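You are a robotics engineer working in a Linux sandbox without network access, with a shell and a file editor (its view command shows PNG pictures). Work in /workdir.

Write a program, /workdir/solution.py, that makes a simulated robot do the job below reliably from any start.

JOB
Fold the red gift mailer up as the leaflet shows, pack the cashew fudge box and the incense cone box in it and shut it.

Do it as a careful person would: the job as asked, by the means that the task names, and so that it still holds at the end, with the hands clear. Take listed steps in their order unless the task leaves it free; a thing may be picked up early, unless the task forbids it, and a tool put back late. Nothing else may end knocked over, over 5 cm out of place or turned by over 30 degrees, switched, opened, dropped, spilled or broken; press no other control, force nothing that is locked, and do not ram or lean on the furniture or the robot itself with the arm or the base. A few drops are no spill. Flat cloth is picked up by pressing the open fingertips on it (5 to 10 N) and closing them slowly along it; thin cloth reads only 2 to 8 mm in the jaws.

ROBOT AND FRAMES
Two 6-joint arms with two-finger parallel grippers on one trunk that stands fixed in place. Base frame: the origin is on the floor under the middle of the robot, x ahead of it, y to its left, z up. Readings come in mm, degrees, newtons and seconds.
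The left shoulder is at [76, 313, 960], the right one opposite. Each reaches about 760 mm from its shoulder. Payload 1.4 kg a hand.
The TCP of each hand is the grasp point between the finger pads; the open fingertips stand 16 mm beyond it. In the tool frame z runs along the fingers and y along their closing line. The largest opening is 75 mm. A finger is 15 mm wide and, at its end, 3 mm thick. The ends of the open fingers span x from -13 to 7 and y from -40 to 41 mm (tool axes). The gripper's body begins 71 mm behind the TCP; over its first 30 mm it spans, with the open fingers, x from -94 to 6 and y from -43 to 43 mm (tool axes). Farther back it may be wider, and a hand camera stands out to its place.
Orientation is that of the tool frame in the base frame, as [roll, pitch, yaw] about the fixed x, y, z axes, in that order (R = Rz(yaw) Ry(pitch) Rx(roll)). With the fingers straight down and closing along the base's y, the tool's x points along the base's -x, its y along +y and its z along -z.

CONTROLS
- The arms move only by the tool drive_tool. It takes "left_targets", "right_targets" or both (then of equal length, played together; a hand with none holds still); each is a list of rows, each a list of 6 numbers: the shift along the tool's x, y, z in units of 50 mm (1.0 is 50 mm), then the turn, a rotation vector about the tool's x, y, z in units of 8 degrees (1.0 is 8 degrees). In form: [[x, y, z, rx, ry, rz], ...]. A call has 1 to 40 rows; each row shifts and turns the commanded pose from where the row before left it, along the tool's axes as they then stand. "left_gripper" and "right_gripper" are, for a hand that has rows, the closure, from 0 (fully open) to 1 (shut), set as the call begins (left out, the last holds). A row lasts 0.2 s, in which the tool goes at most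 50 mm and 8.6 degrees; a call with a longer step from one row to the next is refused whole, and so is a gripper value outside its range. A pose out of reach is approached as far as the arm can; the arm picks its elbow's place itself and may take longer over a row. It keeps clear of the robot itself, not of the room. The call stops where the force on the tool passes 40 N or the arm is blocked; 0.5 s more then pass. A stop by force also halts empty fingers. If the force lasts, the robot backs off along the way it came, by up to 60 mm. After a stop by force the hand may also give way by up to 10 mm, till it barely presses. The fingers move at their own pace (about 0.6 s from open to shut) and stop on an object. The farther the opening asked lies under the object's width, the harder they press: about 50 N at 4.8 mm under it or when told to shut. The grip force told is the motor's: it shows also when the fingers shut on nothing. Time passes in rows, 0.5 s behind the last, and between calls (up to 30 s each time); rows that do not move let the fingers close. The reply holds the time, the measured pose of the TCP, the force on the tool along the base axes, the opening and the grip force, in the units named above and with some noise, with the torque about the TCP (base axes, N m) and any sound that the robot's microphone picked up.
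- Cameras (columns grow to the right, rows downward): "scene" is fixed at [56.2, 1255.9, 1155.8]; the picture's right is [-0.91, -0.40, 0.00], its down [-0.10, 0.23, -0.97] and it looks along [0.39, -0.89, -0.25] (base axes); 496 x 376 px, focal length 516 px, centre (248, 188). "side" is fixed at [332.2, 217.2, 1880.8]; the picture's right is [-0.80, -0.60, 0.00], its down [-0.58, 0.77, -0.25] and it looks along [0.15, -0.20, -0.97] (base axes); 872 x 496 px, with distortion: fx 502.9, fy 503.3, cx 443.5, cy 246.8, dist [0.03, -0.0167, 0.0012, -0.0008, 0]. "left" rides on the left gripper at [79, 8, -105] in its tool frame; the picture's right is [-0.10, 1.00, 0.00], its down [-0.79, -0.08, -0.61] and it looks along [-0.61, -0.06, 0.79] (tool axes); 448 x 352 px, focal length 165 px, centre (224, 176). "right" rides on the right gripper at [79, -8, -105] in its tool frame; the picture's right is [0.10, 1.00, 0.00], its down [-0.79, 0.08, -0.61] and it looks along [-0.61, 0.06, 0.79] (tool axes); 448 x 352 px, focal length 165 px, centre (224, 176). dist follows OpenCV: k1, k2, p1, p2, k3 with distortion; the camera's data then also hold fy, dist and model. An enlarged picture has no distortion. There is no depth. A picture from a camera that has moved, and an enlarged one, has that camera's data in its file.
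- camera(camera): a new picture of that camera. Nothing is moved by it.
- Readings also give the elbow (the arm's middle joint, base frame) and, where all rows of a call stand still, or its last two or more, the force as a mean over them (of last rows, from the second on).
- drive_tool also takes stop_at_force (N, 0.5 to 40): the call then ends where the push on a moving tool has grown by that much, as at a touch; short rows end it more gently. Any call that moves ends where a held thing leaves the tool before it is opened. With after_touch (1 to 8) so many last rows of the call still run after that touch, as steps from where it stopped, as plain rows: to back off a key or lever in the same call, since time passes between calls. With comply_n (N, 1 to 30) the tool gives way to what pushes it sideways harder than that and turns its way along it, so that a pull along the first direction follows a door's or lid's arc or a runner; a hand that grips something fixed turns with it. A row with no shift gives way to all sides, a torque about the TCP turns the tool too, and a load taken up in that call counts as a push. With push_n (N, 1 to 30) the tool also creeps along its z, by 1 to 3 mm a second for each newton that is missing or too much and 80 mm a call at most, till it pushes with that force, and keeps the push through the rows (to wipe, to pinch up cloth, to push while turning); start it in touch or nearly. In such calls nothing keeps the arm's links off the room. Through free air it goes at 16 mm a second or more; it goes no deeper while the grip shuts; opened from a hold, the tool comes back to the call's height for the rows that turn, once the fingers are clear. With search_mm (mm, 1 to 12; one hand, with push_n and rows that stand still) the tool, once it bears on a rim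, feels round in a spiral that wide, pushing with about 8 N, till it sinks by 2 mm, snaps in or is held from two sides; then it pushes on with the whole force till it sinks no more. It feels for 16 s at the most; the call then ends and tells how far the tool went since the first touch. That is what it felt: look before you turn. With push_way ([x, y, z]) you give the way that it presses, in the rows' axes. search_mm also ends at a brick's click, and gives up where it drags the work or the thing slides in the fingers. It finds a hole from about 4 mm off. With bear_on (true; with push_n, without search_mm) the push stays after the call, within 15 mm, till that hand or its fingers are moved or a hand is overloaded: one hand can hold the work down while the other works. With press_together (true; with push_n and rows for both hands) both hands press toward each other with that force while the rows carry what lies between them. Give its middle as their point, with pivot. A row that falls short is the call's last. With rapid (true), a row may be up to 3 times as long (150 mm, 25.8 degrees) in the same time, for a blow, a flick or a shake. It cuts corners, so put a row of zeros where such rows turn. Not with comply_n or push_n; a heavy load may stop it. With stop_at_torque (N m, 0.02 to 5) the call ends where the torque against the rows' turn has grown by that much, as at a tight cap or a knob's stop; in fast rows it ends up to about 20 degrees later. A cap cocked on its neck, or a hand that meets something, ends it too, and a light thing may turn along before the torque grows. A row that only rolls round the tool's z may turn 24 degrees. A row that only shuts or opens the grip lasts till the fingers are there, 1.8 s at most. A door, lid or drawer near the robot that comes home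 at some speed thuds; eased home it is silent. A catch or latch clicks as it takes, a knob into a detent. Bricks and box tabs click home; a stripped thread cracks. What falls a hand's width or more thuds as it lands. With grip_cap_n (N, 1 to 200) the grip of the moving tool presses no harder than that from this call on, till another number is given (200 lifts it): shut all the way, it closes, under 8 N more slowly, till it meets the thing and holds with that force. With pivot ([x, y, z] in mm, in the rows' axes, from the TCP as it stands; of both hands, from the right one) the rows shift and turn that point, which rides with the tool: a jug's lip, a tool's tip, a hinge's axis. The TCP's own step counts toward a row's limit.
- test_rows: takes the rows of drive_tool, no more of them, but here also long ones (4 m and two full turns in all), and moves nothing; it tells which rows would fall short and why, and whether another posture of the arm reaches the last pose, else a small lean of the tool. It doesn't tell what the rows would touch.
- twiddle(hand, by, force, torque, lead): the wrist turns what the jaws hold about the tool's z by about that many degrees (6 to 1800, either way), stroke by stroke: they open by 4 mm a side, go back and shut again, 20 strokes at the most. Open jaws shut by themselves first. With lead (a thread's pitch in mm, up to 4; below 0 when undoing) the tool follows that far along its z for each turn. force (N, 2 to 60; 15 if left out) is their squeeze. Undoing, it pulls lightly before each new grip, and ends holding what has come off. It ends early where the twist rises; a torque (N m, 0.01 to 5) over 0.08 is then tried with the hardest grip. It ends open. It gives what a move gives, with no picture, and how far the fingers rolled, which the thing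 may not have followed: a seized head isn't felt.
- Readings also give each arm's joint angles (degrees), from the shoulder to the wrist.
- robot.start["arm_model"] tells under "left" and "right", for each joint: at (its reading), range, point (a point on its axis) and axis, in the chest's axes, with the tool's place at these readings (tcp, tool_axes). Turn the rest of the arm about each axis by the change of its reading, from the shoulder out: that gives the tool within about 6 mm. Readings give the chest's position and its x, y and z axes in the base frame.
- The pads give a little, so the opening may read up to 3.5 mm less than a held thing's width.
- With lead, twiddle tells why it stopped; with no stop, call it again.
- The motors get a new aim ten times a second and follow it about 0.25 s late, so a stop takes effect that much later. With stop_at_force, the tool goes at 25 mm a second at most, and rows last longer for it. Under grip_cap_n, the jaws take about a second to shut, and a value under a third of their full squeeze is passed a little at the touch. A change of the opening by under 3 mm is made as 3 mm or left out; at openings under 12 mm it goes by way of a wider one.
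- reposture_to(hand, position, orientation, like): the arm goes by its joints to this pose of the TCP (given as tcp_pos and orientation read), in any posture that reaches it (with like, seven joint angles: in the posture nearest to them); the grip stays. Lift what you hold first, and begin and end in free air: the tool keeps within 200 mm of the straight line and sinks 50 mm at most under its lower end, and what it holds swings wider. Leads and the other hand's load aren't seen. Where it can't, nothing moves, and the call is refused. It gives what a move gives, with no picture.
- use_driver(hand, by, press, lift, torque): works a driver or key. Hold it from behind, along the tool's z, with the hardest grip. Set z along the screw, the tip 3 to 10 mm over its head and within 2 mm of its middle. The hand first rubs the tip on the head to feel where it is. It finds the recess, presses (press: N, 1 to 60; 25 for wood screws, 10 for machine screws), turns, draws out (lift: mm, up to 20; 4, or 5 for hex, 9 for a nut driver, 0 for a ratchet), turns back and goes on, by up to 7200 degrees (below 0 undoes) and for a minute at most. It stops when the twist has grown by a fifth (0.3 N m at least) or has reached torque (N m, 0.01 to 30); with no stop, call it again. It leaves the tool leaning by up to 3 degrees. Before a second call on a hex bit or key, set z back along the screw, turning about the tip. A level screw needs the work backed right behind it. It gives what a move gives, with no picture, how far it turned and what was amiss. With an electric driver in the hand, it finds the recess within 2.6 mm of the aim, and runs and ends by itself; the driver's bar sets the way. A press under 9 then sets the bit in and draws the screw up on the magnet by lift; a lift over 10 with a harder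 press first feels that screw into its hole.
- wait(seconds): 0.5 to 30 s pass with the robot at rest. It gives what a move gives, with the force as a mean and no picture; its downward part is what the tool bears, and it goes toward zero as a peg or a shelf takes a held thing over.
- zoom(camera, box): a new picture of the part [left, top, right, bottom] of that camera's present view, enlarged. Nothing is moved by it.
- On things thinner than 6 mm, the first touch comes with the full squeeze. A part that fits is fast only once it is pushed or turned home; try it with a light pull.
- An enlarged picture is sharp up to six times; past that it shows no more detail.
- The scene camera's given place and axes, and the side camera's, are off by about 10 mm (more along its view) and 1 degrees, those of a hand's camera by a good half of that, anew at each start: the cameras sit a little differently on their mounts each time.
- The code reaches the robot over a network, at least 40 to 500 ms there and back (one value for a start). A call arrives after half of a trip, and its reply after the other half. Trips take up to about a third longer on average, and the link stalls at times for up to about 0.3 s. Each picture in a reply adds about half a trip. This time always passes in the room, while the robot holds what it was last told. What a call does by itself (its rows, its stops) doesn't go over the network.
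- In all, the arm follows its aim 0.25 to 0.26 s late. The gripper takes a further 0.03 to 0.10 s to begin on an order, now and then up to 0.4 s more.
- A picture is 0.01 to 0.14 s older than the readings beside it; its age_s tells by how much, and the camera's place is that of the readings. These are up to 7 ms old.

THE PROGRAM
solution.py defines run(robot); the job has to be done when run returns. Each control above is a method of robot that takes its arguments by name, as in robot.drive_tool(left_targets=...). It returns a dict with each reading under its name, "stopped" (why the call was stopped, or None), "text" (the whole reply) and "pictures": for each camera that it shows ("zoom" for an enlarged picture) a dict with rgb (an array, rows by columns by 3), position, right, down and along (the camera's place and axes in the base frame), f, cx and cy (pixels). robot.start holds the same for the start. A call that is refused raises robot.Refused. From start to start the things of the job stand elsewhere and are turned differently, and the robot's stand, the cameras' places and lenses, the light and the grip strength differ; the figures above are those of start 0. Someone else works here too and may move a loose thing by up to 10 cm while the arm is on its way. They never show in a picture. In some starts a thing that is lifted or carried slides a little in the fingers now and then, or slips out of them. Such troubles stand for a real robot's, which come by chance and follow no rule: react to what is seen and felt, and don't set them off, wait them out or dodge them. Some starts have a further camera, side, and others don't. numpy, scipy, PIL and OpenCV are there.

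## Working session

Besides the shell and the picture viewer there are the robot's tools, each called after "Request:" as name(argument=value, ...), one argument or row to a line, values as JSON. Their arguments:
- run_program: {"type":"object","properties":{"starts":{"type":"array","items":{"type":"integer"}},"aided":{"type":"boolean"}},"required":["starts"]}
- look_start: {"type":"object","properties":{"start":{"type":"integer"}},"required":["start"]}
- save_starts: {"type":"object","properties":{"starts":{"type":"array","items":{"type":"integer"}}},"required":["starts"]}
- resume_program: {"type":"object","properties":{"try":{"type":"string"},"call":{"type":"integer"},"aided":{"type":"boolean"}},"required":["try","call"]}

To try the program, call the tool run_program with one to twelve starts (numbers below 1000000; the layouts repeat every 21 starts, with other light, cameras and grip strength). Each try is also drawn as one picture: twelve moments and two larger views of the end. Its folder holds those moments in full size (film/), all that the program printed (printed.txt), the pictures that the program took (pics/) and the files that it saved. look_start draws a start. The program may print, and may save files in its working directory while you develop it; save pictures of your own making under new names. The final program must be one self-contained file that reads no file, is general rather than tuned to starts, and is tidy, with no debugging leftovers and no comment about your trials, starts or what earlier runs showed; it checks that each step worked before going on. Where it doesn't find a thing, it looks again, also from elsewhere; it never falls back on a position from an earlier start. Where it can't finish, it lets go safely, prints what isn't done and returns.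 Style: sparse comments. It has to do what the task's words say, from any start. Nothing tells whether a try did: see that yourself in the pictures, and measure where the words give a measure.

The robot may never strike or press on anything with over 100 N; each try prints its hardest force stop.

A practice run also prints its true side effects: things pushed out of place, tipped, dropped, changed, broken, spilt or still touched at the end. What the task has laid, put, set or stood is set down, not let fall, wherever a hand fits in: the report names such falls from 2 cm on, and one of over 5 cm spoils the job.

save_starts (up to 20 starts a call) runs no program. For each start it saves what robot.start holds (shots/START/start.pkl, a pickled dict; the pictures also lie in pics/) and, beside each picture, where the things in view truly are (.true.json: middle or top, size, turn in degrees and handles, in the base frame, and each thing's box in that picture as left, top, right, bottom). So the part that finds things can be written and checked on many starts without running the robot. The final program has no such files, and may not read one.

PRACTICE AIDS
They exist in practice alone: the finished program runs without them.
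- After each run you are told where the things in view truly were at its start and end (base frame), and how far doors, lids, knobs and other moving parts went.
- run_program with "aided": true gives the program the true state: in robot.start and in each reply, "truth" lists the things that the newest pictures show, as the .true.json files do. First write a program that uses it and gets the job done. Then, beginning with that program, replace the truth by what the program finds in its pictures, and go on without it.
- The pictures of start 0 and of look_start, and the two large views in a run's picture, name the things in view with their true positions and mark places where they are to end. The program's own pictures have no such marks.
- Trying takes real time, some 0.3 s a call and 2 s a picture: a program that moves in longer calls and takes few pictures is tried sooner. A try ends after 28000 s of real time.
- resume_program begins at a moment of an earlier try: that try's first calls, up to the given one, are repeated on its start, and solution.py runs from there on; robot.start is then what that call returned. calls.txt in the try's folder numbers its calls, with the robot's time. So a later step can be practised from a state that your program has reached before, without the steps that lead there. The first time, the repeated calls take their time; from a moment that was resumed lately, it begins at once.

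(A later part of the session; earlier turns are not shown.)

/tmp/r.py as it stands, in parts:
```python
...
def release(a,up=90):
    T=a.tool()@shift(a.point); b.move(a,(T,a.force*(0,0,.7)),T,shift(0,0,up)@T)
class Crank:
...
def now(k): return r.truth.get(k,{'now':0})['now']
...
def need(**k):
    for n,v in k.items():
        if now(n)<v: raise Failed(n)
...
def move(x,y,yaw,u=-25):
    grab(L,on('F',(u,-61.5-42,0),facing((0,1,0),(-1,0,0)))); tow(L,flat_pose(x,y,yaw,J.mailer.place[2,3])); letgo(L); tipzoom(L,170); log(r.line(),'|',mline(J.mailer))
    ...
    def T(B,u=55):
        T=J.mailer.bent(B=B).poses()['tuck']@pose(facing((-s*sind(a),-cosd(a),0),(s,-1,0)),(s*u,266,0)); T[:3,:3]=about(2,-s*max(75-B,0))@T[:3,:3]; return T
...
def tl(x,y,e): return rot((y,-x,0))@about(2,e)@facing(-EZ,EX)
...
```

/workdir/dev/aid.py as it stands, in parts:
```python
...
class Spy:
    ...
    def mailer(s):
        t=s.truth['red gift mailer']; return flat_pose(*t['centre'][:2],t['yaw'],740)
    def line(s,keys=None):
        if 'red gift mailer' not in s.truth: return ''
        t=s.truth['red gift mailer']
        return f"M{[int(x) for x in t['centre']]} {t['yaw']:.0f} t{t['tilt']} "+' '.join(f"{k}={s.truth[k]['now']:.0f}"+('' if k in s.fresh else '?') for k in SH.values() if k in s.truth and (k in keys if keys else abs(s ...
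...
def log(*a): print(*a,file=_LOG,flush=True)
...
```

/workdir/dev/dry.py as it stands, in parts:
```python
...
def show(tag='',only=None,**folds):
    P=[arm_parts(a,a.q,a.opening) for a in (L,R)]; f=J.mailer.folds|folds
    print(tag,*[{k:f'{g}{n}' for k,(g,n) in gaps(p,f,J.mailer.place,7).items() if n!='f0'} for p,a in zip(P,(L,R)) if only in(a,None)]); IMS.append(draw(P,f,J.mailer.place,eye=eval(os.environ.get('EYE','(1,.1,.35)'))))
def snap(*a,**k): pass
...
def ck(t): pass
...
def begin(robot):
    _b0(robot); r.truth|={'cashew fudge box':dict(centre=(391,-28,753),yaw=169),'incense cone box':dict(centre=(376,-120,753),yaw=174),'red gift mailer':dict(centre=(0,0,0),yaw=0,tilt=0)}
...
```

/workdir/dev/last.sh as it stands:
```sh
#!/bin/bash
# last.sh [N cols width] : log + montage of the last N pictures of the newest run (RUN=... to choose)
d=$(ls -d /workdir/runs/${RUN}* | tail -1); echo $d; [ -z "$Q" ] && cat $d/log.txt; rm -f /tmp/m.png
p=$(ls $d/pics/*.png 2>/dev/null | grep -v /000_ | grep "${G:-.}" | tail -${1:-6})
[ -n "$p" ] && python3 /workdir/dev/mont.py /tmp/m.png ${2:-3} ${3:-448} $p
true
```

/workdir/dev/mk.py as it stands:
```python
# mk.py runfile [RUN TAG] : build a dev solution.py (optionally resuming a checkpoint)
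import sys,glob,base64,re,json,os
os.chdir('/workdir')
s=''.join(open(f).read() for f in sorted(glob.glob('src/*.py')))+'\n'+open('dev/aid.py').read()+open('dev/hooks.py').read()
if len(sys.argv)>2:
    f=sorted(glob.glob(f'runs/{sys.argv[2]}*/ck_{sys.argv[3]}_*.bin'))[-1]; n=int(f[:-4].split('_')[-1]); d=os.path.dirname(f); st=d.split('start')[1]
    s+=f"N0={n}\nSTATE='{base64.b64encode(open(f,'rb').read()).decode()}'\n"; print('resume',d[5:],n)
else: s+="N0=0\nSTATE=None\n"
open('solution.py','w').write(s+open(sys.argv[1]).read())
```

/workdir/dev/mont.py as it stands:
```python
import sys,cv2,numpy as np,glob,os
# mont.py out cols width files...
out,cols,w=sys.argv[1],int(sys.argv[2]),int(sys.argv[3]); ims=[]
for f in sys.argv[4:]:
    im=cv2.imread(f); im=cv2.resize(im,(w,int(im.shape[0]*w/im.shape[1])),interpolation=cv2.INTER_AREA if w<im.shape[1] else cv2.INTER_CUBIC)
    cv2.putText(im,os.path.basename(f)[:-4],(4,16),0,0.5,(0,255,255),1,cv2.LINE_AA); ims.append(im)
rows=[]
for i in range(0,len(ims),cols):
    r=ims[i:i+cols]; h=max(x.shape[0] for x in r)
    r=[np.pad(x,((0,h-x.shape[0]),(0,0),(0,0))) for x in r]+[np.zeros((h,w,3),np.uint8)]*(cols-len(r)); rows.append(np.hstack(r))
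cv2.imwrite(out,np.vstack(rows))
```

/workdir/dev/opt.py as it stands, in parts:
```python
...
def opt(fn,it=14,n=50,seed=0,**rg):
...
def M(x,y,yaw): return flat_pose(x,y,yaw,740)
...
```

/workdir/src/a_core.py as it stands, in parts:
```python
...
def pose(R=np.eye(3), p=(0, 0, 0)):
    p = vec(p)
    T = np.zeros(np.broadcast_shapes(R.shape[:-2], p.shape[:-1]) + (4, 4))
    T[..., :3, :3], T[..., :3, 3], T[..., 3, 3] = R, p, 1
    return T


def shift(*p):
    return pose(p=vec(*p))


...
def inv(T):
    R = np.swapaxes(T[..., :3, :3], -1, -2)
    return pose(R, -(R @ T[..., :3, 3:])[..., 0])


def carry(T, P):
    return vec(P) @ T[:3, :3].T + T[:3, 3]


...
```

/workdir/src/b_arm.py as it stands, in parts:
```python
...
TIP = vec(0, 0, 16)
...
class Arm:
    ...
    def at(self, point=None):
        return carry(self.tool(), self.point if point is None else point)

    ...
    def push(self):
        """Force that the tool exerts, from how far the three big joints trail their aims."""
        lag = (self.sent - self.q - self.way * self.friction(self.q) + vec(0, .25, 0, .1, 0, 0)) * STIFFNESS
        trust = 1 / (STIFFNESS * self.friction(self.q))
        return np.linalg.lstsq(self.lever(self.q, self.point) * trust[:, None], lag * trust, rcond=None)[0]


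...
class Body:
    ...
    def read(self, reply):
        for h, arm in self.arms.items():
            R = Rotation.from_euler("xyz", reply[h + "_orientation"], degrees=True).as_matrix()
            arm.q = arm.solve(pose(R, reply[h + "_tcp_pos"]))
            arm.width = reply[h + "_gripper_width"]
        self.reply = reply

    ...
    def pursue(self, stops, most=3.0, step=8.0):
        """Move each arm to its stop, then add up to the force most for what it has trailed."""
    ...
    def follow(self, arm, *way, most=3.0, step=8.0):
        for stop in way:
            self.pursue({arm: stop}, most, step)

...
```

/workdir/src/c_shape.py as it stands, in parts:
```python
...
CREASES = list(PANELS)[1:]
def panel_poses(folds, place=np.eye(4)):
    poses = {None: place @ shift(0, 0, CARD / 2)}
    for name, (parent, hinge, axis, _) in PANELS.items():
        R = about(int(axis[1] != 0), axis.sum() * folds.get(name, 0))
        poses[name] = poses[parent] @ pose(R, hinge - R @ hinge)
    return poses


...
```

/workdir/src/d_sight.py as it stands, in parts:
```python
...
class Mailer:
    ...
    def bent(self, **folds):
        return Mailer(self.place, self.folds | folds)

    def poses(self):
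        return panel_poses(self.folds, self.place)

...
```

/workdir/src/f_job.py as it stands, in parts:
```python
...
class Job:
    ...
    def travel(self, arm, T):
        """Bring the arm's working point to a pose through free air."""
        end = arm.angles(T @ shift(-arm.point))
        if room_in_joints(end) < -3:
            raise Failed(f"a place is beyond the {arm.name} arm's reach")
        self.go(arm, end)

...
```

```bash
cd /workdir; G=zoom dev/last.sh 14 5 240 | grep -v ' tip \| snap ' | cut -c1-130
```

```text
/workdir/runs/076_start28
451 t120 M[408, 199, 741] -91 t0 F=91? B=91 lid=8 tuck=39 wingL=92 wingR=94 [  1.   2. -12.] [ 1. -0.  1.]
456 l40 M[347, 200, 741] -85 t0 F=91 B=91 lid=25 tuck=38 wingL=92 wingR=94 [ 0. -0. -3.] [ 1. -0.  1.]
== ck l40 456 32s
459 44 M[347, 200, 741] -85 t0 F=91? B=91 lid=27 tuck=38 wingL=92 wingR=94 [ 1.  4. -8.] [ 2. -1.  1.]
461 48 M[350, 200, 741] -85 t0 F=91? B=91 lid=32 tuck=39 wingL=92 wingR=94 [ 1.  5. -9.] [ 2. -1.  2.]
463 55 M[350, 199, 741] -85 t0 F=91 B=91 lid=45 tuck=39 wingL=92 wingR=94 [ 1.  5. -7.] [ 2. -0.  3.]
465 61 M[350, 199, 741] -85 t0 F=91 B=91 lid=51 tuck=40 wingL=92 wingR=94 [ 1.  4. -6.] [ 1. -0.  3.]
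467 68 M[351, 200, 741] -85 t0 F=91 B=91 lid=58 tuck=40 wingL=92 wingR=94 [ 1.  3. -4.] [ 1. -0.  1.]
== ck in 467 52s
470 off M[309, 199, 741] -80 t0 F=91 B=91 lid=51 tuck=38 wingL=92 wingR=93 [ 1. -1. -3.] [1. 0. 1.]
472 press M[306, 199, 741] -80 t0 F=91? B=91 lid=35 tuck=38 wingL=92 wingR=93 [-0.  0. -1.] [1. 0. 1.]
475 7 M[306, 199, 742] -80 t0 F=91? B=90 lid=40 tuck=38 wingL=92 wingR=93 [ -0.   2. -11.] [-0. -0.  0.]
477 14 M[306, 199, 742] -80 t0 F=91? B=90 lid=41 tuck=38 wingL=92 wingR=93 [ -0.   2. -17.] [-0. -0.  0.]
479 24 M[306, 199, 742] -80 t0 F=91? B=90 lid=41 tuck=38 wingL=92 wingR=93 [ -0.   0. -25.] [-0. -0.  0.]
481 end M[305, 199, 741] -80 t0 F=91? B=90 lid=33 tuck=38 wingL=92 wingR=93 [-0. -0.  0.] [-0. -0.  0.]
== ck shut 481 90s
483 later M[305, 199, 741] -80 t0 F=91? B=90 lid=33 tuck=38 wingL=92 wingR=93 [-0. -0.  0.] [-0. -0.  0.]
```

View /tmp/m.png

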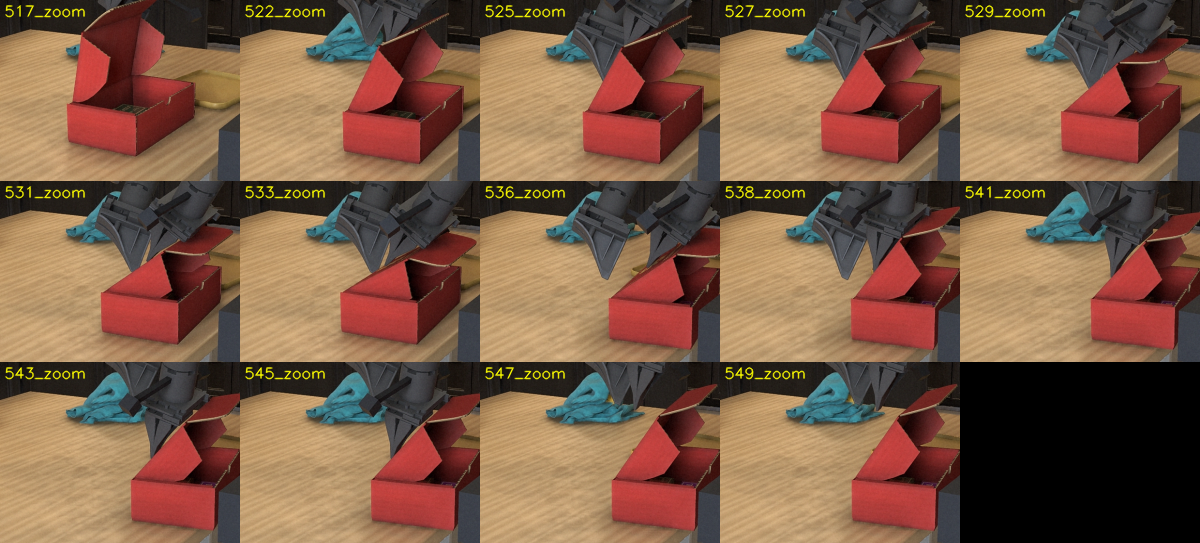

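```bash
cd /workdir
cat >> dev/y1.py <<'E'
def onT(th,t,N=0,k=0,off=0,rr=40):
    Q=J.mailer.place[:3,:3]; P=J.mailer.bent(lid=th,tuck=t).poses()['tuck']
    return pose(Q@tl(12,np.interp(th+t,(40,90,130,180),(3,10,18,32)),180),carry(P,(-12,244+rr,-2.5-off))),P[:3,:3]@(0,k,N)
def onL(th,f=(0,0),off=0,s=32):
    Q=J.mailer.place[:3,:3]; P=J.mailer.bent(lid=th).poses()['lid']; return pose(Q@tl(-53,0,-55),carry(P,(15,124.6+s,-4-off))),Q@(0,*f)
def lidrep(tag,A=None):
    snap(0,0,90,150); m=Mailer(shift(2.5,1.3,.3)@r.mailer(),{k:now(k) for k in('B','lid','tuck')}).poses()['tuck']
    log(r.n,tag,r.line(['lid','tuck']),*[(J.mailer.place[:3,:3].T@a.push()).round() for a in(L,R)],(carry(inv(m),L.at())-(0,244,0)).round(),(m[:3,:3].T@L.push())[1:])
def shut1():
    L.opening=R.opening=0; L.point=R.point=TIP
    t0=J.mailer.folds['tuck']; J.travel(R,J.at((130,85,115),tl(-53,0,-55))); J.travel(L,onT(0,t0,off=25)[0]); show('pre')
    for w in((0,t0),(6,60,2.5,-.5),(10,78,5,-1),(9,95,6.5,-1),(5,110,6.5),(3,122,6.5,1),(8,105,4.5,1),(18,95,3.5,1.7),(28,88,3,1.7),(40,85,2.5,1.2)): b.follow(L,onT(*w)); lidrep(w)
    ck('l40'); need(tuck=75,lid=30)
def shut2():
    Q=J.mailer.place[:3,:3]; b.move(R,onL(40,off=14),onL(40,(-.5,-1)))
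    for th,t in((44,100),(48,113),(55,116),(61,116),(68,114)):
        w=onT(th,t,6.5*(t-68)/54,.8); b.pursue({L:w,R:onL(th,(-w[1]@Q[:,1],-4))}); lidrep(th); show(th,lid=th,tuck=t)
    ck('in'); need(tuck=95,lid=60); b.pursue({L:onT(70,100),R:onL(73,(-1,-10))},step=4); b.move(L,onT(66,100,off=25)); lidrep('off')
    H=tl(12,15,180); b.move(L,J.at((-12,-70,135),H),J.at((-12,-40,125),H),J.at((-12,-40,85),H,(0,0,-3)),step=8); lidrep('press')
    b.move(R,onL(80),J.at((130,70,130),tl(-53,0,-55)))
    for f in(7,14,24): b.move(L,J.at((-12,-45,66),H,(0,0,-f)),step=4,rest=1); lidrep(f)
    release(L); lidrep('end')
E
cat dev/y1.py > /tmp/r.py; cat >> /tmp/r.py <<'E'
def run(robot):
    begin(robot); r.camera(camera='side'); shut1(); shut2(); ck('shut'); r.wait(seconds=5); lidrep('later')
E
python3 dev/mk.py /tmp/r.py 075 tuck; python3 dev/dry.py | grep -v '{} {}'
```

```text
resume 075_start28 442
go:962<travel:955<shut1:1460<run:1473 room 2 l6 | arms 122 f2 plate | table 123 cam
dry ok
```

Request:
resume_program(
  try="075_start28",
  call=442,
  aided=true,
)

```text
start 28: the program crashed; ended at 875 s after 23 calls; force stops 0; side effects: none; picture: runs/077_start28/film.png
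truly, at the start (base frame, mm): red gift mailer middle [498.0, 224.0, 741.0], turned -60.0 degrees; cashew fudge box middle [391.0, -28.0, 753.0], turned 169.0 degrees; red gift mailer inside top [502.0, 226.0, 743.0], turned -60.0 degrees; incense cone box middle [376.0, -120.0, 752.0], turned 174.0 degrees; red gift mailer left front ear middle [355.0, 288.0, 741.0], turned to -0.0 degrees (shut 90.0, open 0.0); red gift mailer front wall middle [418.0, 177.0, 741.0], turned to 0.0 degrees (shut 90.0, open 0.0); red gift mailer left outer wall middle [431.0, 341.0, 741.0], turned to 0.0 degrees (shut 90.0, open 0.0); red gift mailer left wall top middle [413.0, 371.0, 741.0], turned to 0.0 degrees (shut 90.0, open 0.0); red gift mailer left inner wall middle [396.0, 400.0, 741.0], turned to 0.0 degrees (shut 90.0, open 0.0); red gift mailer left back ear middle [514.0, 380.0, 741.0], turned to 0.0 degrees (shut 90.0, open 0.0); red gift mailer right front ear middle [483.0, 67.0, 741.0], turned to -0.0 degrees (shut 90.0, open 0.0); red gift mailer back wall middle [579.0, 270.0, 741.0], turned to -0.0 degrees (shut 90.0, open 0.0); red gift mailer right outer wall middle [566.0, 107.0, 741.0], turned to 0.0 degrees (shut 90.0, open 0.0); red gift mailer right wall top middle [583.0, 77.0, 741.0], turned to 0.0 degrees (shut 90.0, open 0.0); gold gift tray middle [384.0, -72.0, 746.0], turned 171.0 degrees; red gift mailer left lid wing middle [601.0, 416.0, 741.0], turned to 0.0 degrees (shut 90.0, open 0.0)
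truly, at the end (base frame, mm): red gift mailer middle [411.0, 198.0, 741.0], turned -91.0 degrees; cashew fudge box middle [440.0, 195.0, 752.0], turned -89.0 degrees; red gift mailer inside top [415.0, 198.0, 743.0], turned -91.0 degrees; incense cone box middle [382.0, 199.0, 751.0], turned -91.0 degrees; red gift mailer right lid wing middle [444.0, 107.0, 865.0], turned to 93.6 degrees (shut 90.0, open 0.0); red gift mailer tuck flap middle [443.0, 198.0, 934.0], turned to 68.6 degrees (shut 90.0, open 0.0); red gift mailer right wall top middle [408.0, 98.0, 805.0], turned to 80.6 degrees (shut 90.0, open 0.0); red gift mailer right back ear middle [442.0, 98.0, 771.0], turned to 89.6 degrees (shut 90.0, open 0.0); red gift mailer lid middle [470.0, 197.0, 864.0], turned to 0.1 degrees (shut 90.0, open 0.0); red gift mailer front wall middle [349.0, 200.0, 773.0], turned to 90.6 degrees (shut 90.0, open 0.0); red gift mailer left lid wing middle [449.0, 289.0, 865.0], turned to 92.3 degrees (shut 90.0, open 0.0); red gift mailer right outer wall middle [408.0, 95.0, 773.0], turned to 89.6 degrees (shut 90.0, open 0.0); red gift mailer left wall top middle [413.0, 299.0, 805.0], turned to 80.9 degrees (shut 90.0, open 0.0); red gift mailer right inner wall middle [408.0, 102.0, 775.0], turned to 98.7 degrees (shut 90.0, open 0.0); red gift mailer left front ear middle [379.0, 299.0, 771.0], turned to 89.6 degrees (shut 90.0, open 0.0); red gift mailer left inner wall middle [413.0, 295.0, 775.0], turned to 98.3 degrees (shut 90.0, open 0.0)
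truly, parts that move: red gift mailer left front ear turns from 90 (shut) to 0 (open) degrees: -0 at the start, -0 to 89.6 on the way, 89.6 at the end; red gift mailer front wall turns from 90 (shut) to 0 (open) degrees: 0 at the start, 0 to 90.7 on the way, 90.6 at the end; red gift mailer left outer wall turns from 90 (shut) to 0 (open) degrees: 0 at the start, 0 to 89.6 on the way, 89.6 at the end; red gift mailer left wall top turns from 90 (shut) to 0 (open) degrees: 0 at the start, 0 to 80.9 on the way, 80.9 at the end; red gift mailer left inner wall turns from 90 (shut) to 0 (open) degrees: 0 at the start, 0 to 98.3 on the way, 98.3 at the end; red gift mailer left back ear turns from 90 (shut) to 0 (open) degrees: 0 at the start, 0 to 0 on the way, 0 at the end; red gift mailer right front ear turns from 90 (shut) to 0 (open) degrees: -0 at the start, -0 to -0 on the way, -0 at the end; red gift mailer back wall turns from 90 (shut) to 0 (open) degrees: -0 at the start, -0 to 91.2 on the way, 90.9 at the end
Traceback (most recent call last):
  File "solution.py", line 1473, in run
    begin(robot); r.camera(camera='side'); shut1(); shut2(); ck('shut'); r.wait(seconds=5); lidrep('later')
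                                           ~~~~~^^
  File "solution.py", line 1462, in shut1
    ck('l40'); need(tuck=75,lid=30)
               ~~~~^^^^^^^^^^^^^^^^
  File "solution.py", line 1145, in need
    if now(n)<v: raise Failed(n)
                 ^^^^^^^^^^^^^^^
<run_path>.Failed: tuck
```

```bash
cd /workdir; G=zoom dev/last.sh 15 5 240 | grep -v ' tip \| snap ' | cut -c1-150
```

```text
/workdir/runs/077_start28
447 (0, 38.2) M[411, 198, 741] -91 t0 lid=0 tuck=38 [-0.  0. -1.] [ 0. -0.  1.] [-12.  40.  -4.] [-0.7  0.3]
449 (6, 60, 2.5, -0.5) M[411, 198, 741] -91 t0 lid=11 tuck=43 [ 0. -0. -3.] [ 0. -0.  1.] [-14.  29.  -4.] [-1.4  2.4]
451 (10, 78, 5, -1) M[411, 198, 741] -91 t0 lid=14 tuck=66 [ 0.  1. -6.] [ 0. -0.  1.] [-14.  28.  -4.] [-1.9  5.4]
453 (9, 95, 6.5, -1) M[411, 198, 741] -91 t0 lid=9 tuck=92 [ 1.  3. -8.] [ 0. -0.  1.] [-13.  27.  -5.] [-0.9  8.4]
455 (5, 110, 6.5) M[411, 198, 741] -91 t0 lid=7 tuck=121 [ 1.  2. -7.] [ 0. -0.  1.] [-14.  26.  -5.] [2.8 6.7]
457 (3, 122, 6.5, 1) M[411, 198, 742] -91 t0 lid=4 tuck=134 [ 1.  1. -5.] [ 0. -0.  1.] [-14.  35.  -5.] [3.2 4.2]
459 (8, 105, 4.5, 1) M[411, 198, 741] -91 t0 lid=6 tuck=113 [ 0. -0. -2.] [ 0. -0.  1.] [-10.  51.  -6.] [1.3 1.8]
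461 (18, 95, 3.5, 1.7) M[411, 198, 741] -91 t0 lid=0 tuck=69 [ 0. -1.  0.] [ 0. -0.  1.] [-11.  67.  53.] [0.7 0. ]
463 (28, 88, 3, 1.7) M[411, 198, 741] -91 t0 lid=0 tuck=69 [ 0.  0. -0.] [ 0. -0.  1.] [-13.  81.  66.] [-0. -0.]
465 (40, 85, 2.5, 1.2) M[411, 198, 741] -91 t0 lid=0 tuck=69 [0. 0. 0.] [ 0. -0.  1.] [-13.  83.  82.] [-0.3 -0.2]
== ck l40 465 32s
```

View /tmp/m.png

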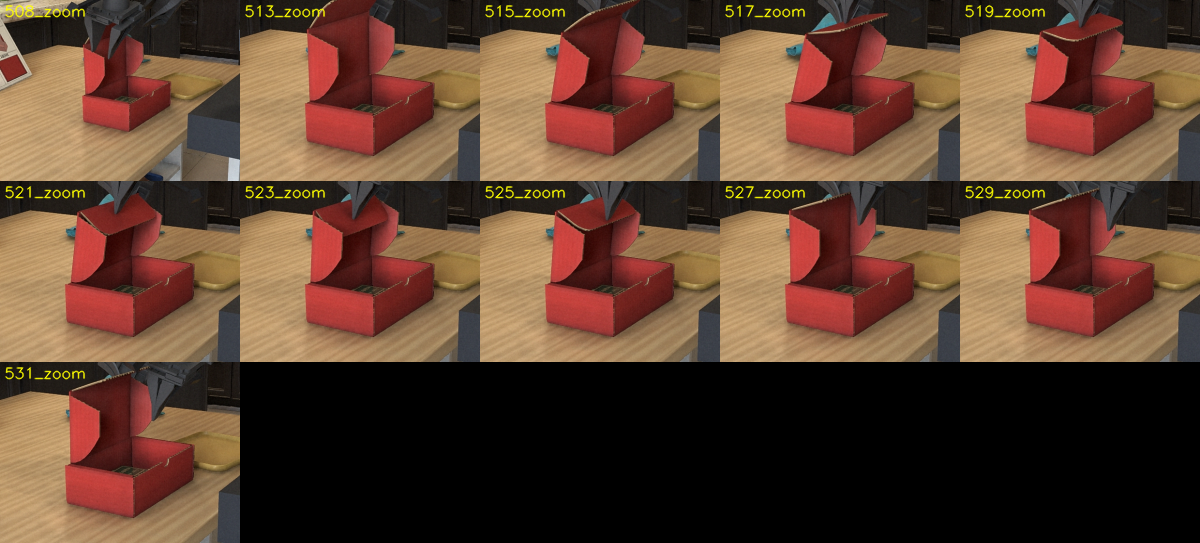

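```bash
cd /workdir
cat > /tmp/s.py <<'E'
exec(open('/workdir/dev/opt.py').read())
f={k:90 for k in CREASES}
def fn(x,y,yaw,lu,lv,le,ru,rv,re,d,u):
    S=[]
    for th,t in((5,90),(28,102),(68,120),(73,100)):
        g=f|dict(lid=th,tuck=t); P=panel_poses(g); pL=carry(P['tuck'],(u-d,274,-3)) if th<70 else carry(P['lid'],(-10,230,-3))
        S.append((g,[(L,pL,tl(lu,lv+np.interp(th+t,(90,130,188),(10,18,34))*(th<70)+20*(th>70),le),0,(0,4,-2)),(R,carry(P['lid'],(u,167,-5)),tl(ru,rv,re),0,(0,-4,-6))]))
    return M(x,y,yaw),S
for u in(35,55):
  for yaw in(-92,-102):
    opt(fn,it=10,n=36,x=415,y=195,yaw=yaw,lu=(0,40),lv=(-5,10),le=(140,230),ru=(-60,-10),rv=(-30,10),re=(-130,-20),d=10,u=u)
E
python3 /tmp/s.py
```

```text
x=415 y=195 yaw=-92 lu=31 lv=-1 le=227 ru=-60 rv=-8 re=-83 d=10 u=35 | 0rcard13:-0 2lcard6:1 0rJ3:2 1rcard10:7 3rcard10:10 2rcard10:10
x=415 y=195 yaw=-102 lu=18 lv=-0 le=187 ru=-58 rv=-18 re=-75 d=10 u=35 | 2lJ3:8 0rcard10:8 2lcard7.5:8 1rcard6:12 3rcard14:12 0rJ3:12
x=415 y=195 yaw=-92 lu=10 lv=5 le=158 ru=-60 rv=-9 re=-89 d=10 u=55 | 0rcard10:3 2lJ3:8 0rJ3:8 1rcard10:8 2lcard6:10 3rcard10:11
x=415 y=195 yaw=-102 lu=0 lv=3 le=178 ru=-60 rv=-27 re=-21 d=10 u=55 | 0rcard10:7 2lcard7.5:10 2lJ3:11 0rJ3:11 3rcard6:12 1rcard6:13
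```

```bash
cd /workdir && ls && wc -l src/* dev/*.py
```

```text
dev
pics
runs
shots
solution.py
src
start0
   109 src/a_core.py
   266 src/b_arm.py
    80 src/c_shape.py
   130 src/c_space.py
   226 src/d_sight.py
   115 src/e_gauge.py
    36 src/f_job.py
    60 dev/aid.py
    13 dev/aid0.py
    52 dev/base0.py
    51 dev/dry.py
    68 dev/geo.py
    18 dev/hooks.py
    30 dev/kin0.py
     3 dev/lib.py
     9 dev/mk.py
    67 dev/model0.py
    11 dev/mont.py
    54 dev/opt.py
    13 dev/x0.py
    15 dev/x1.py
   428 dev/y1.py
  1854 total
```

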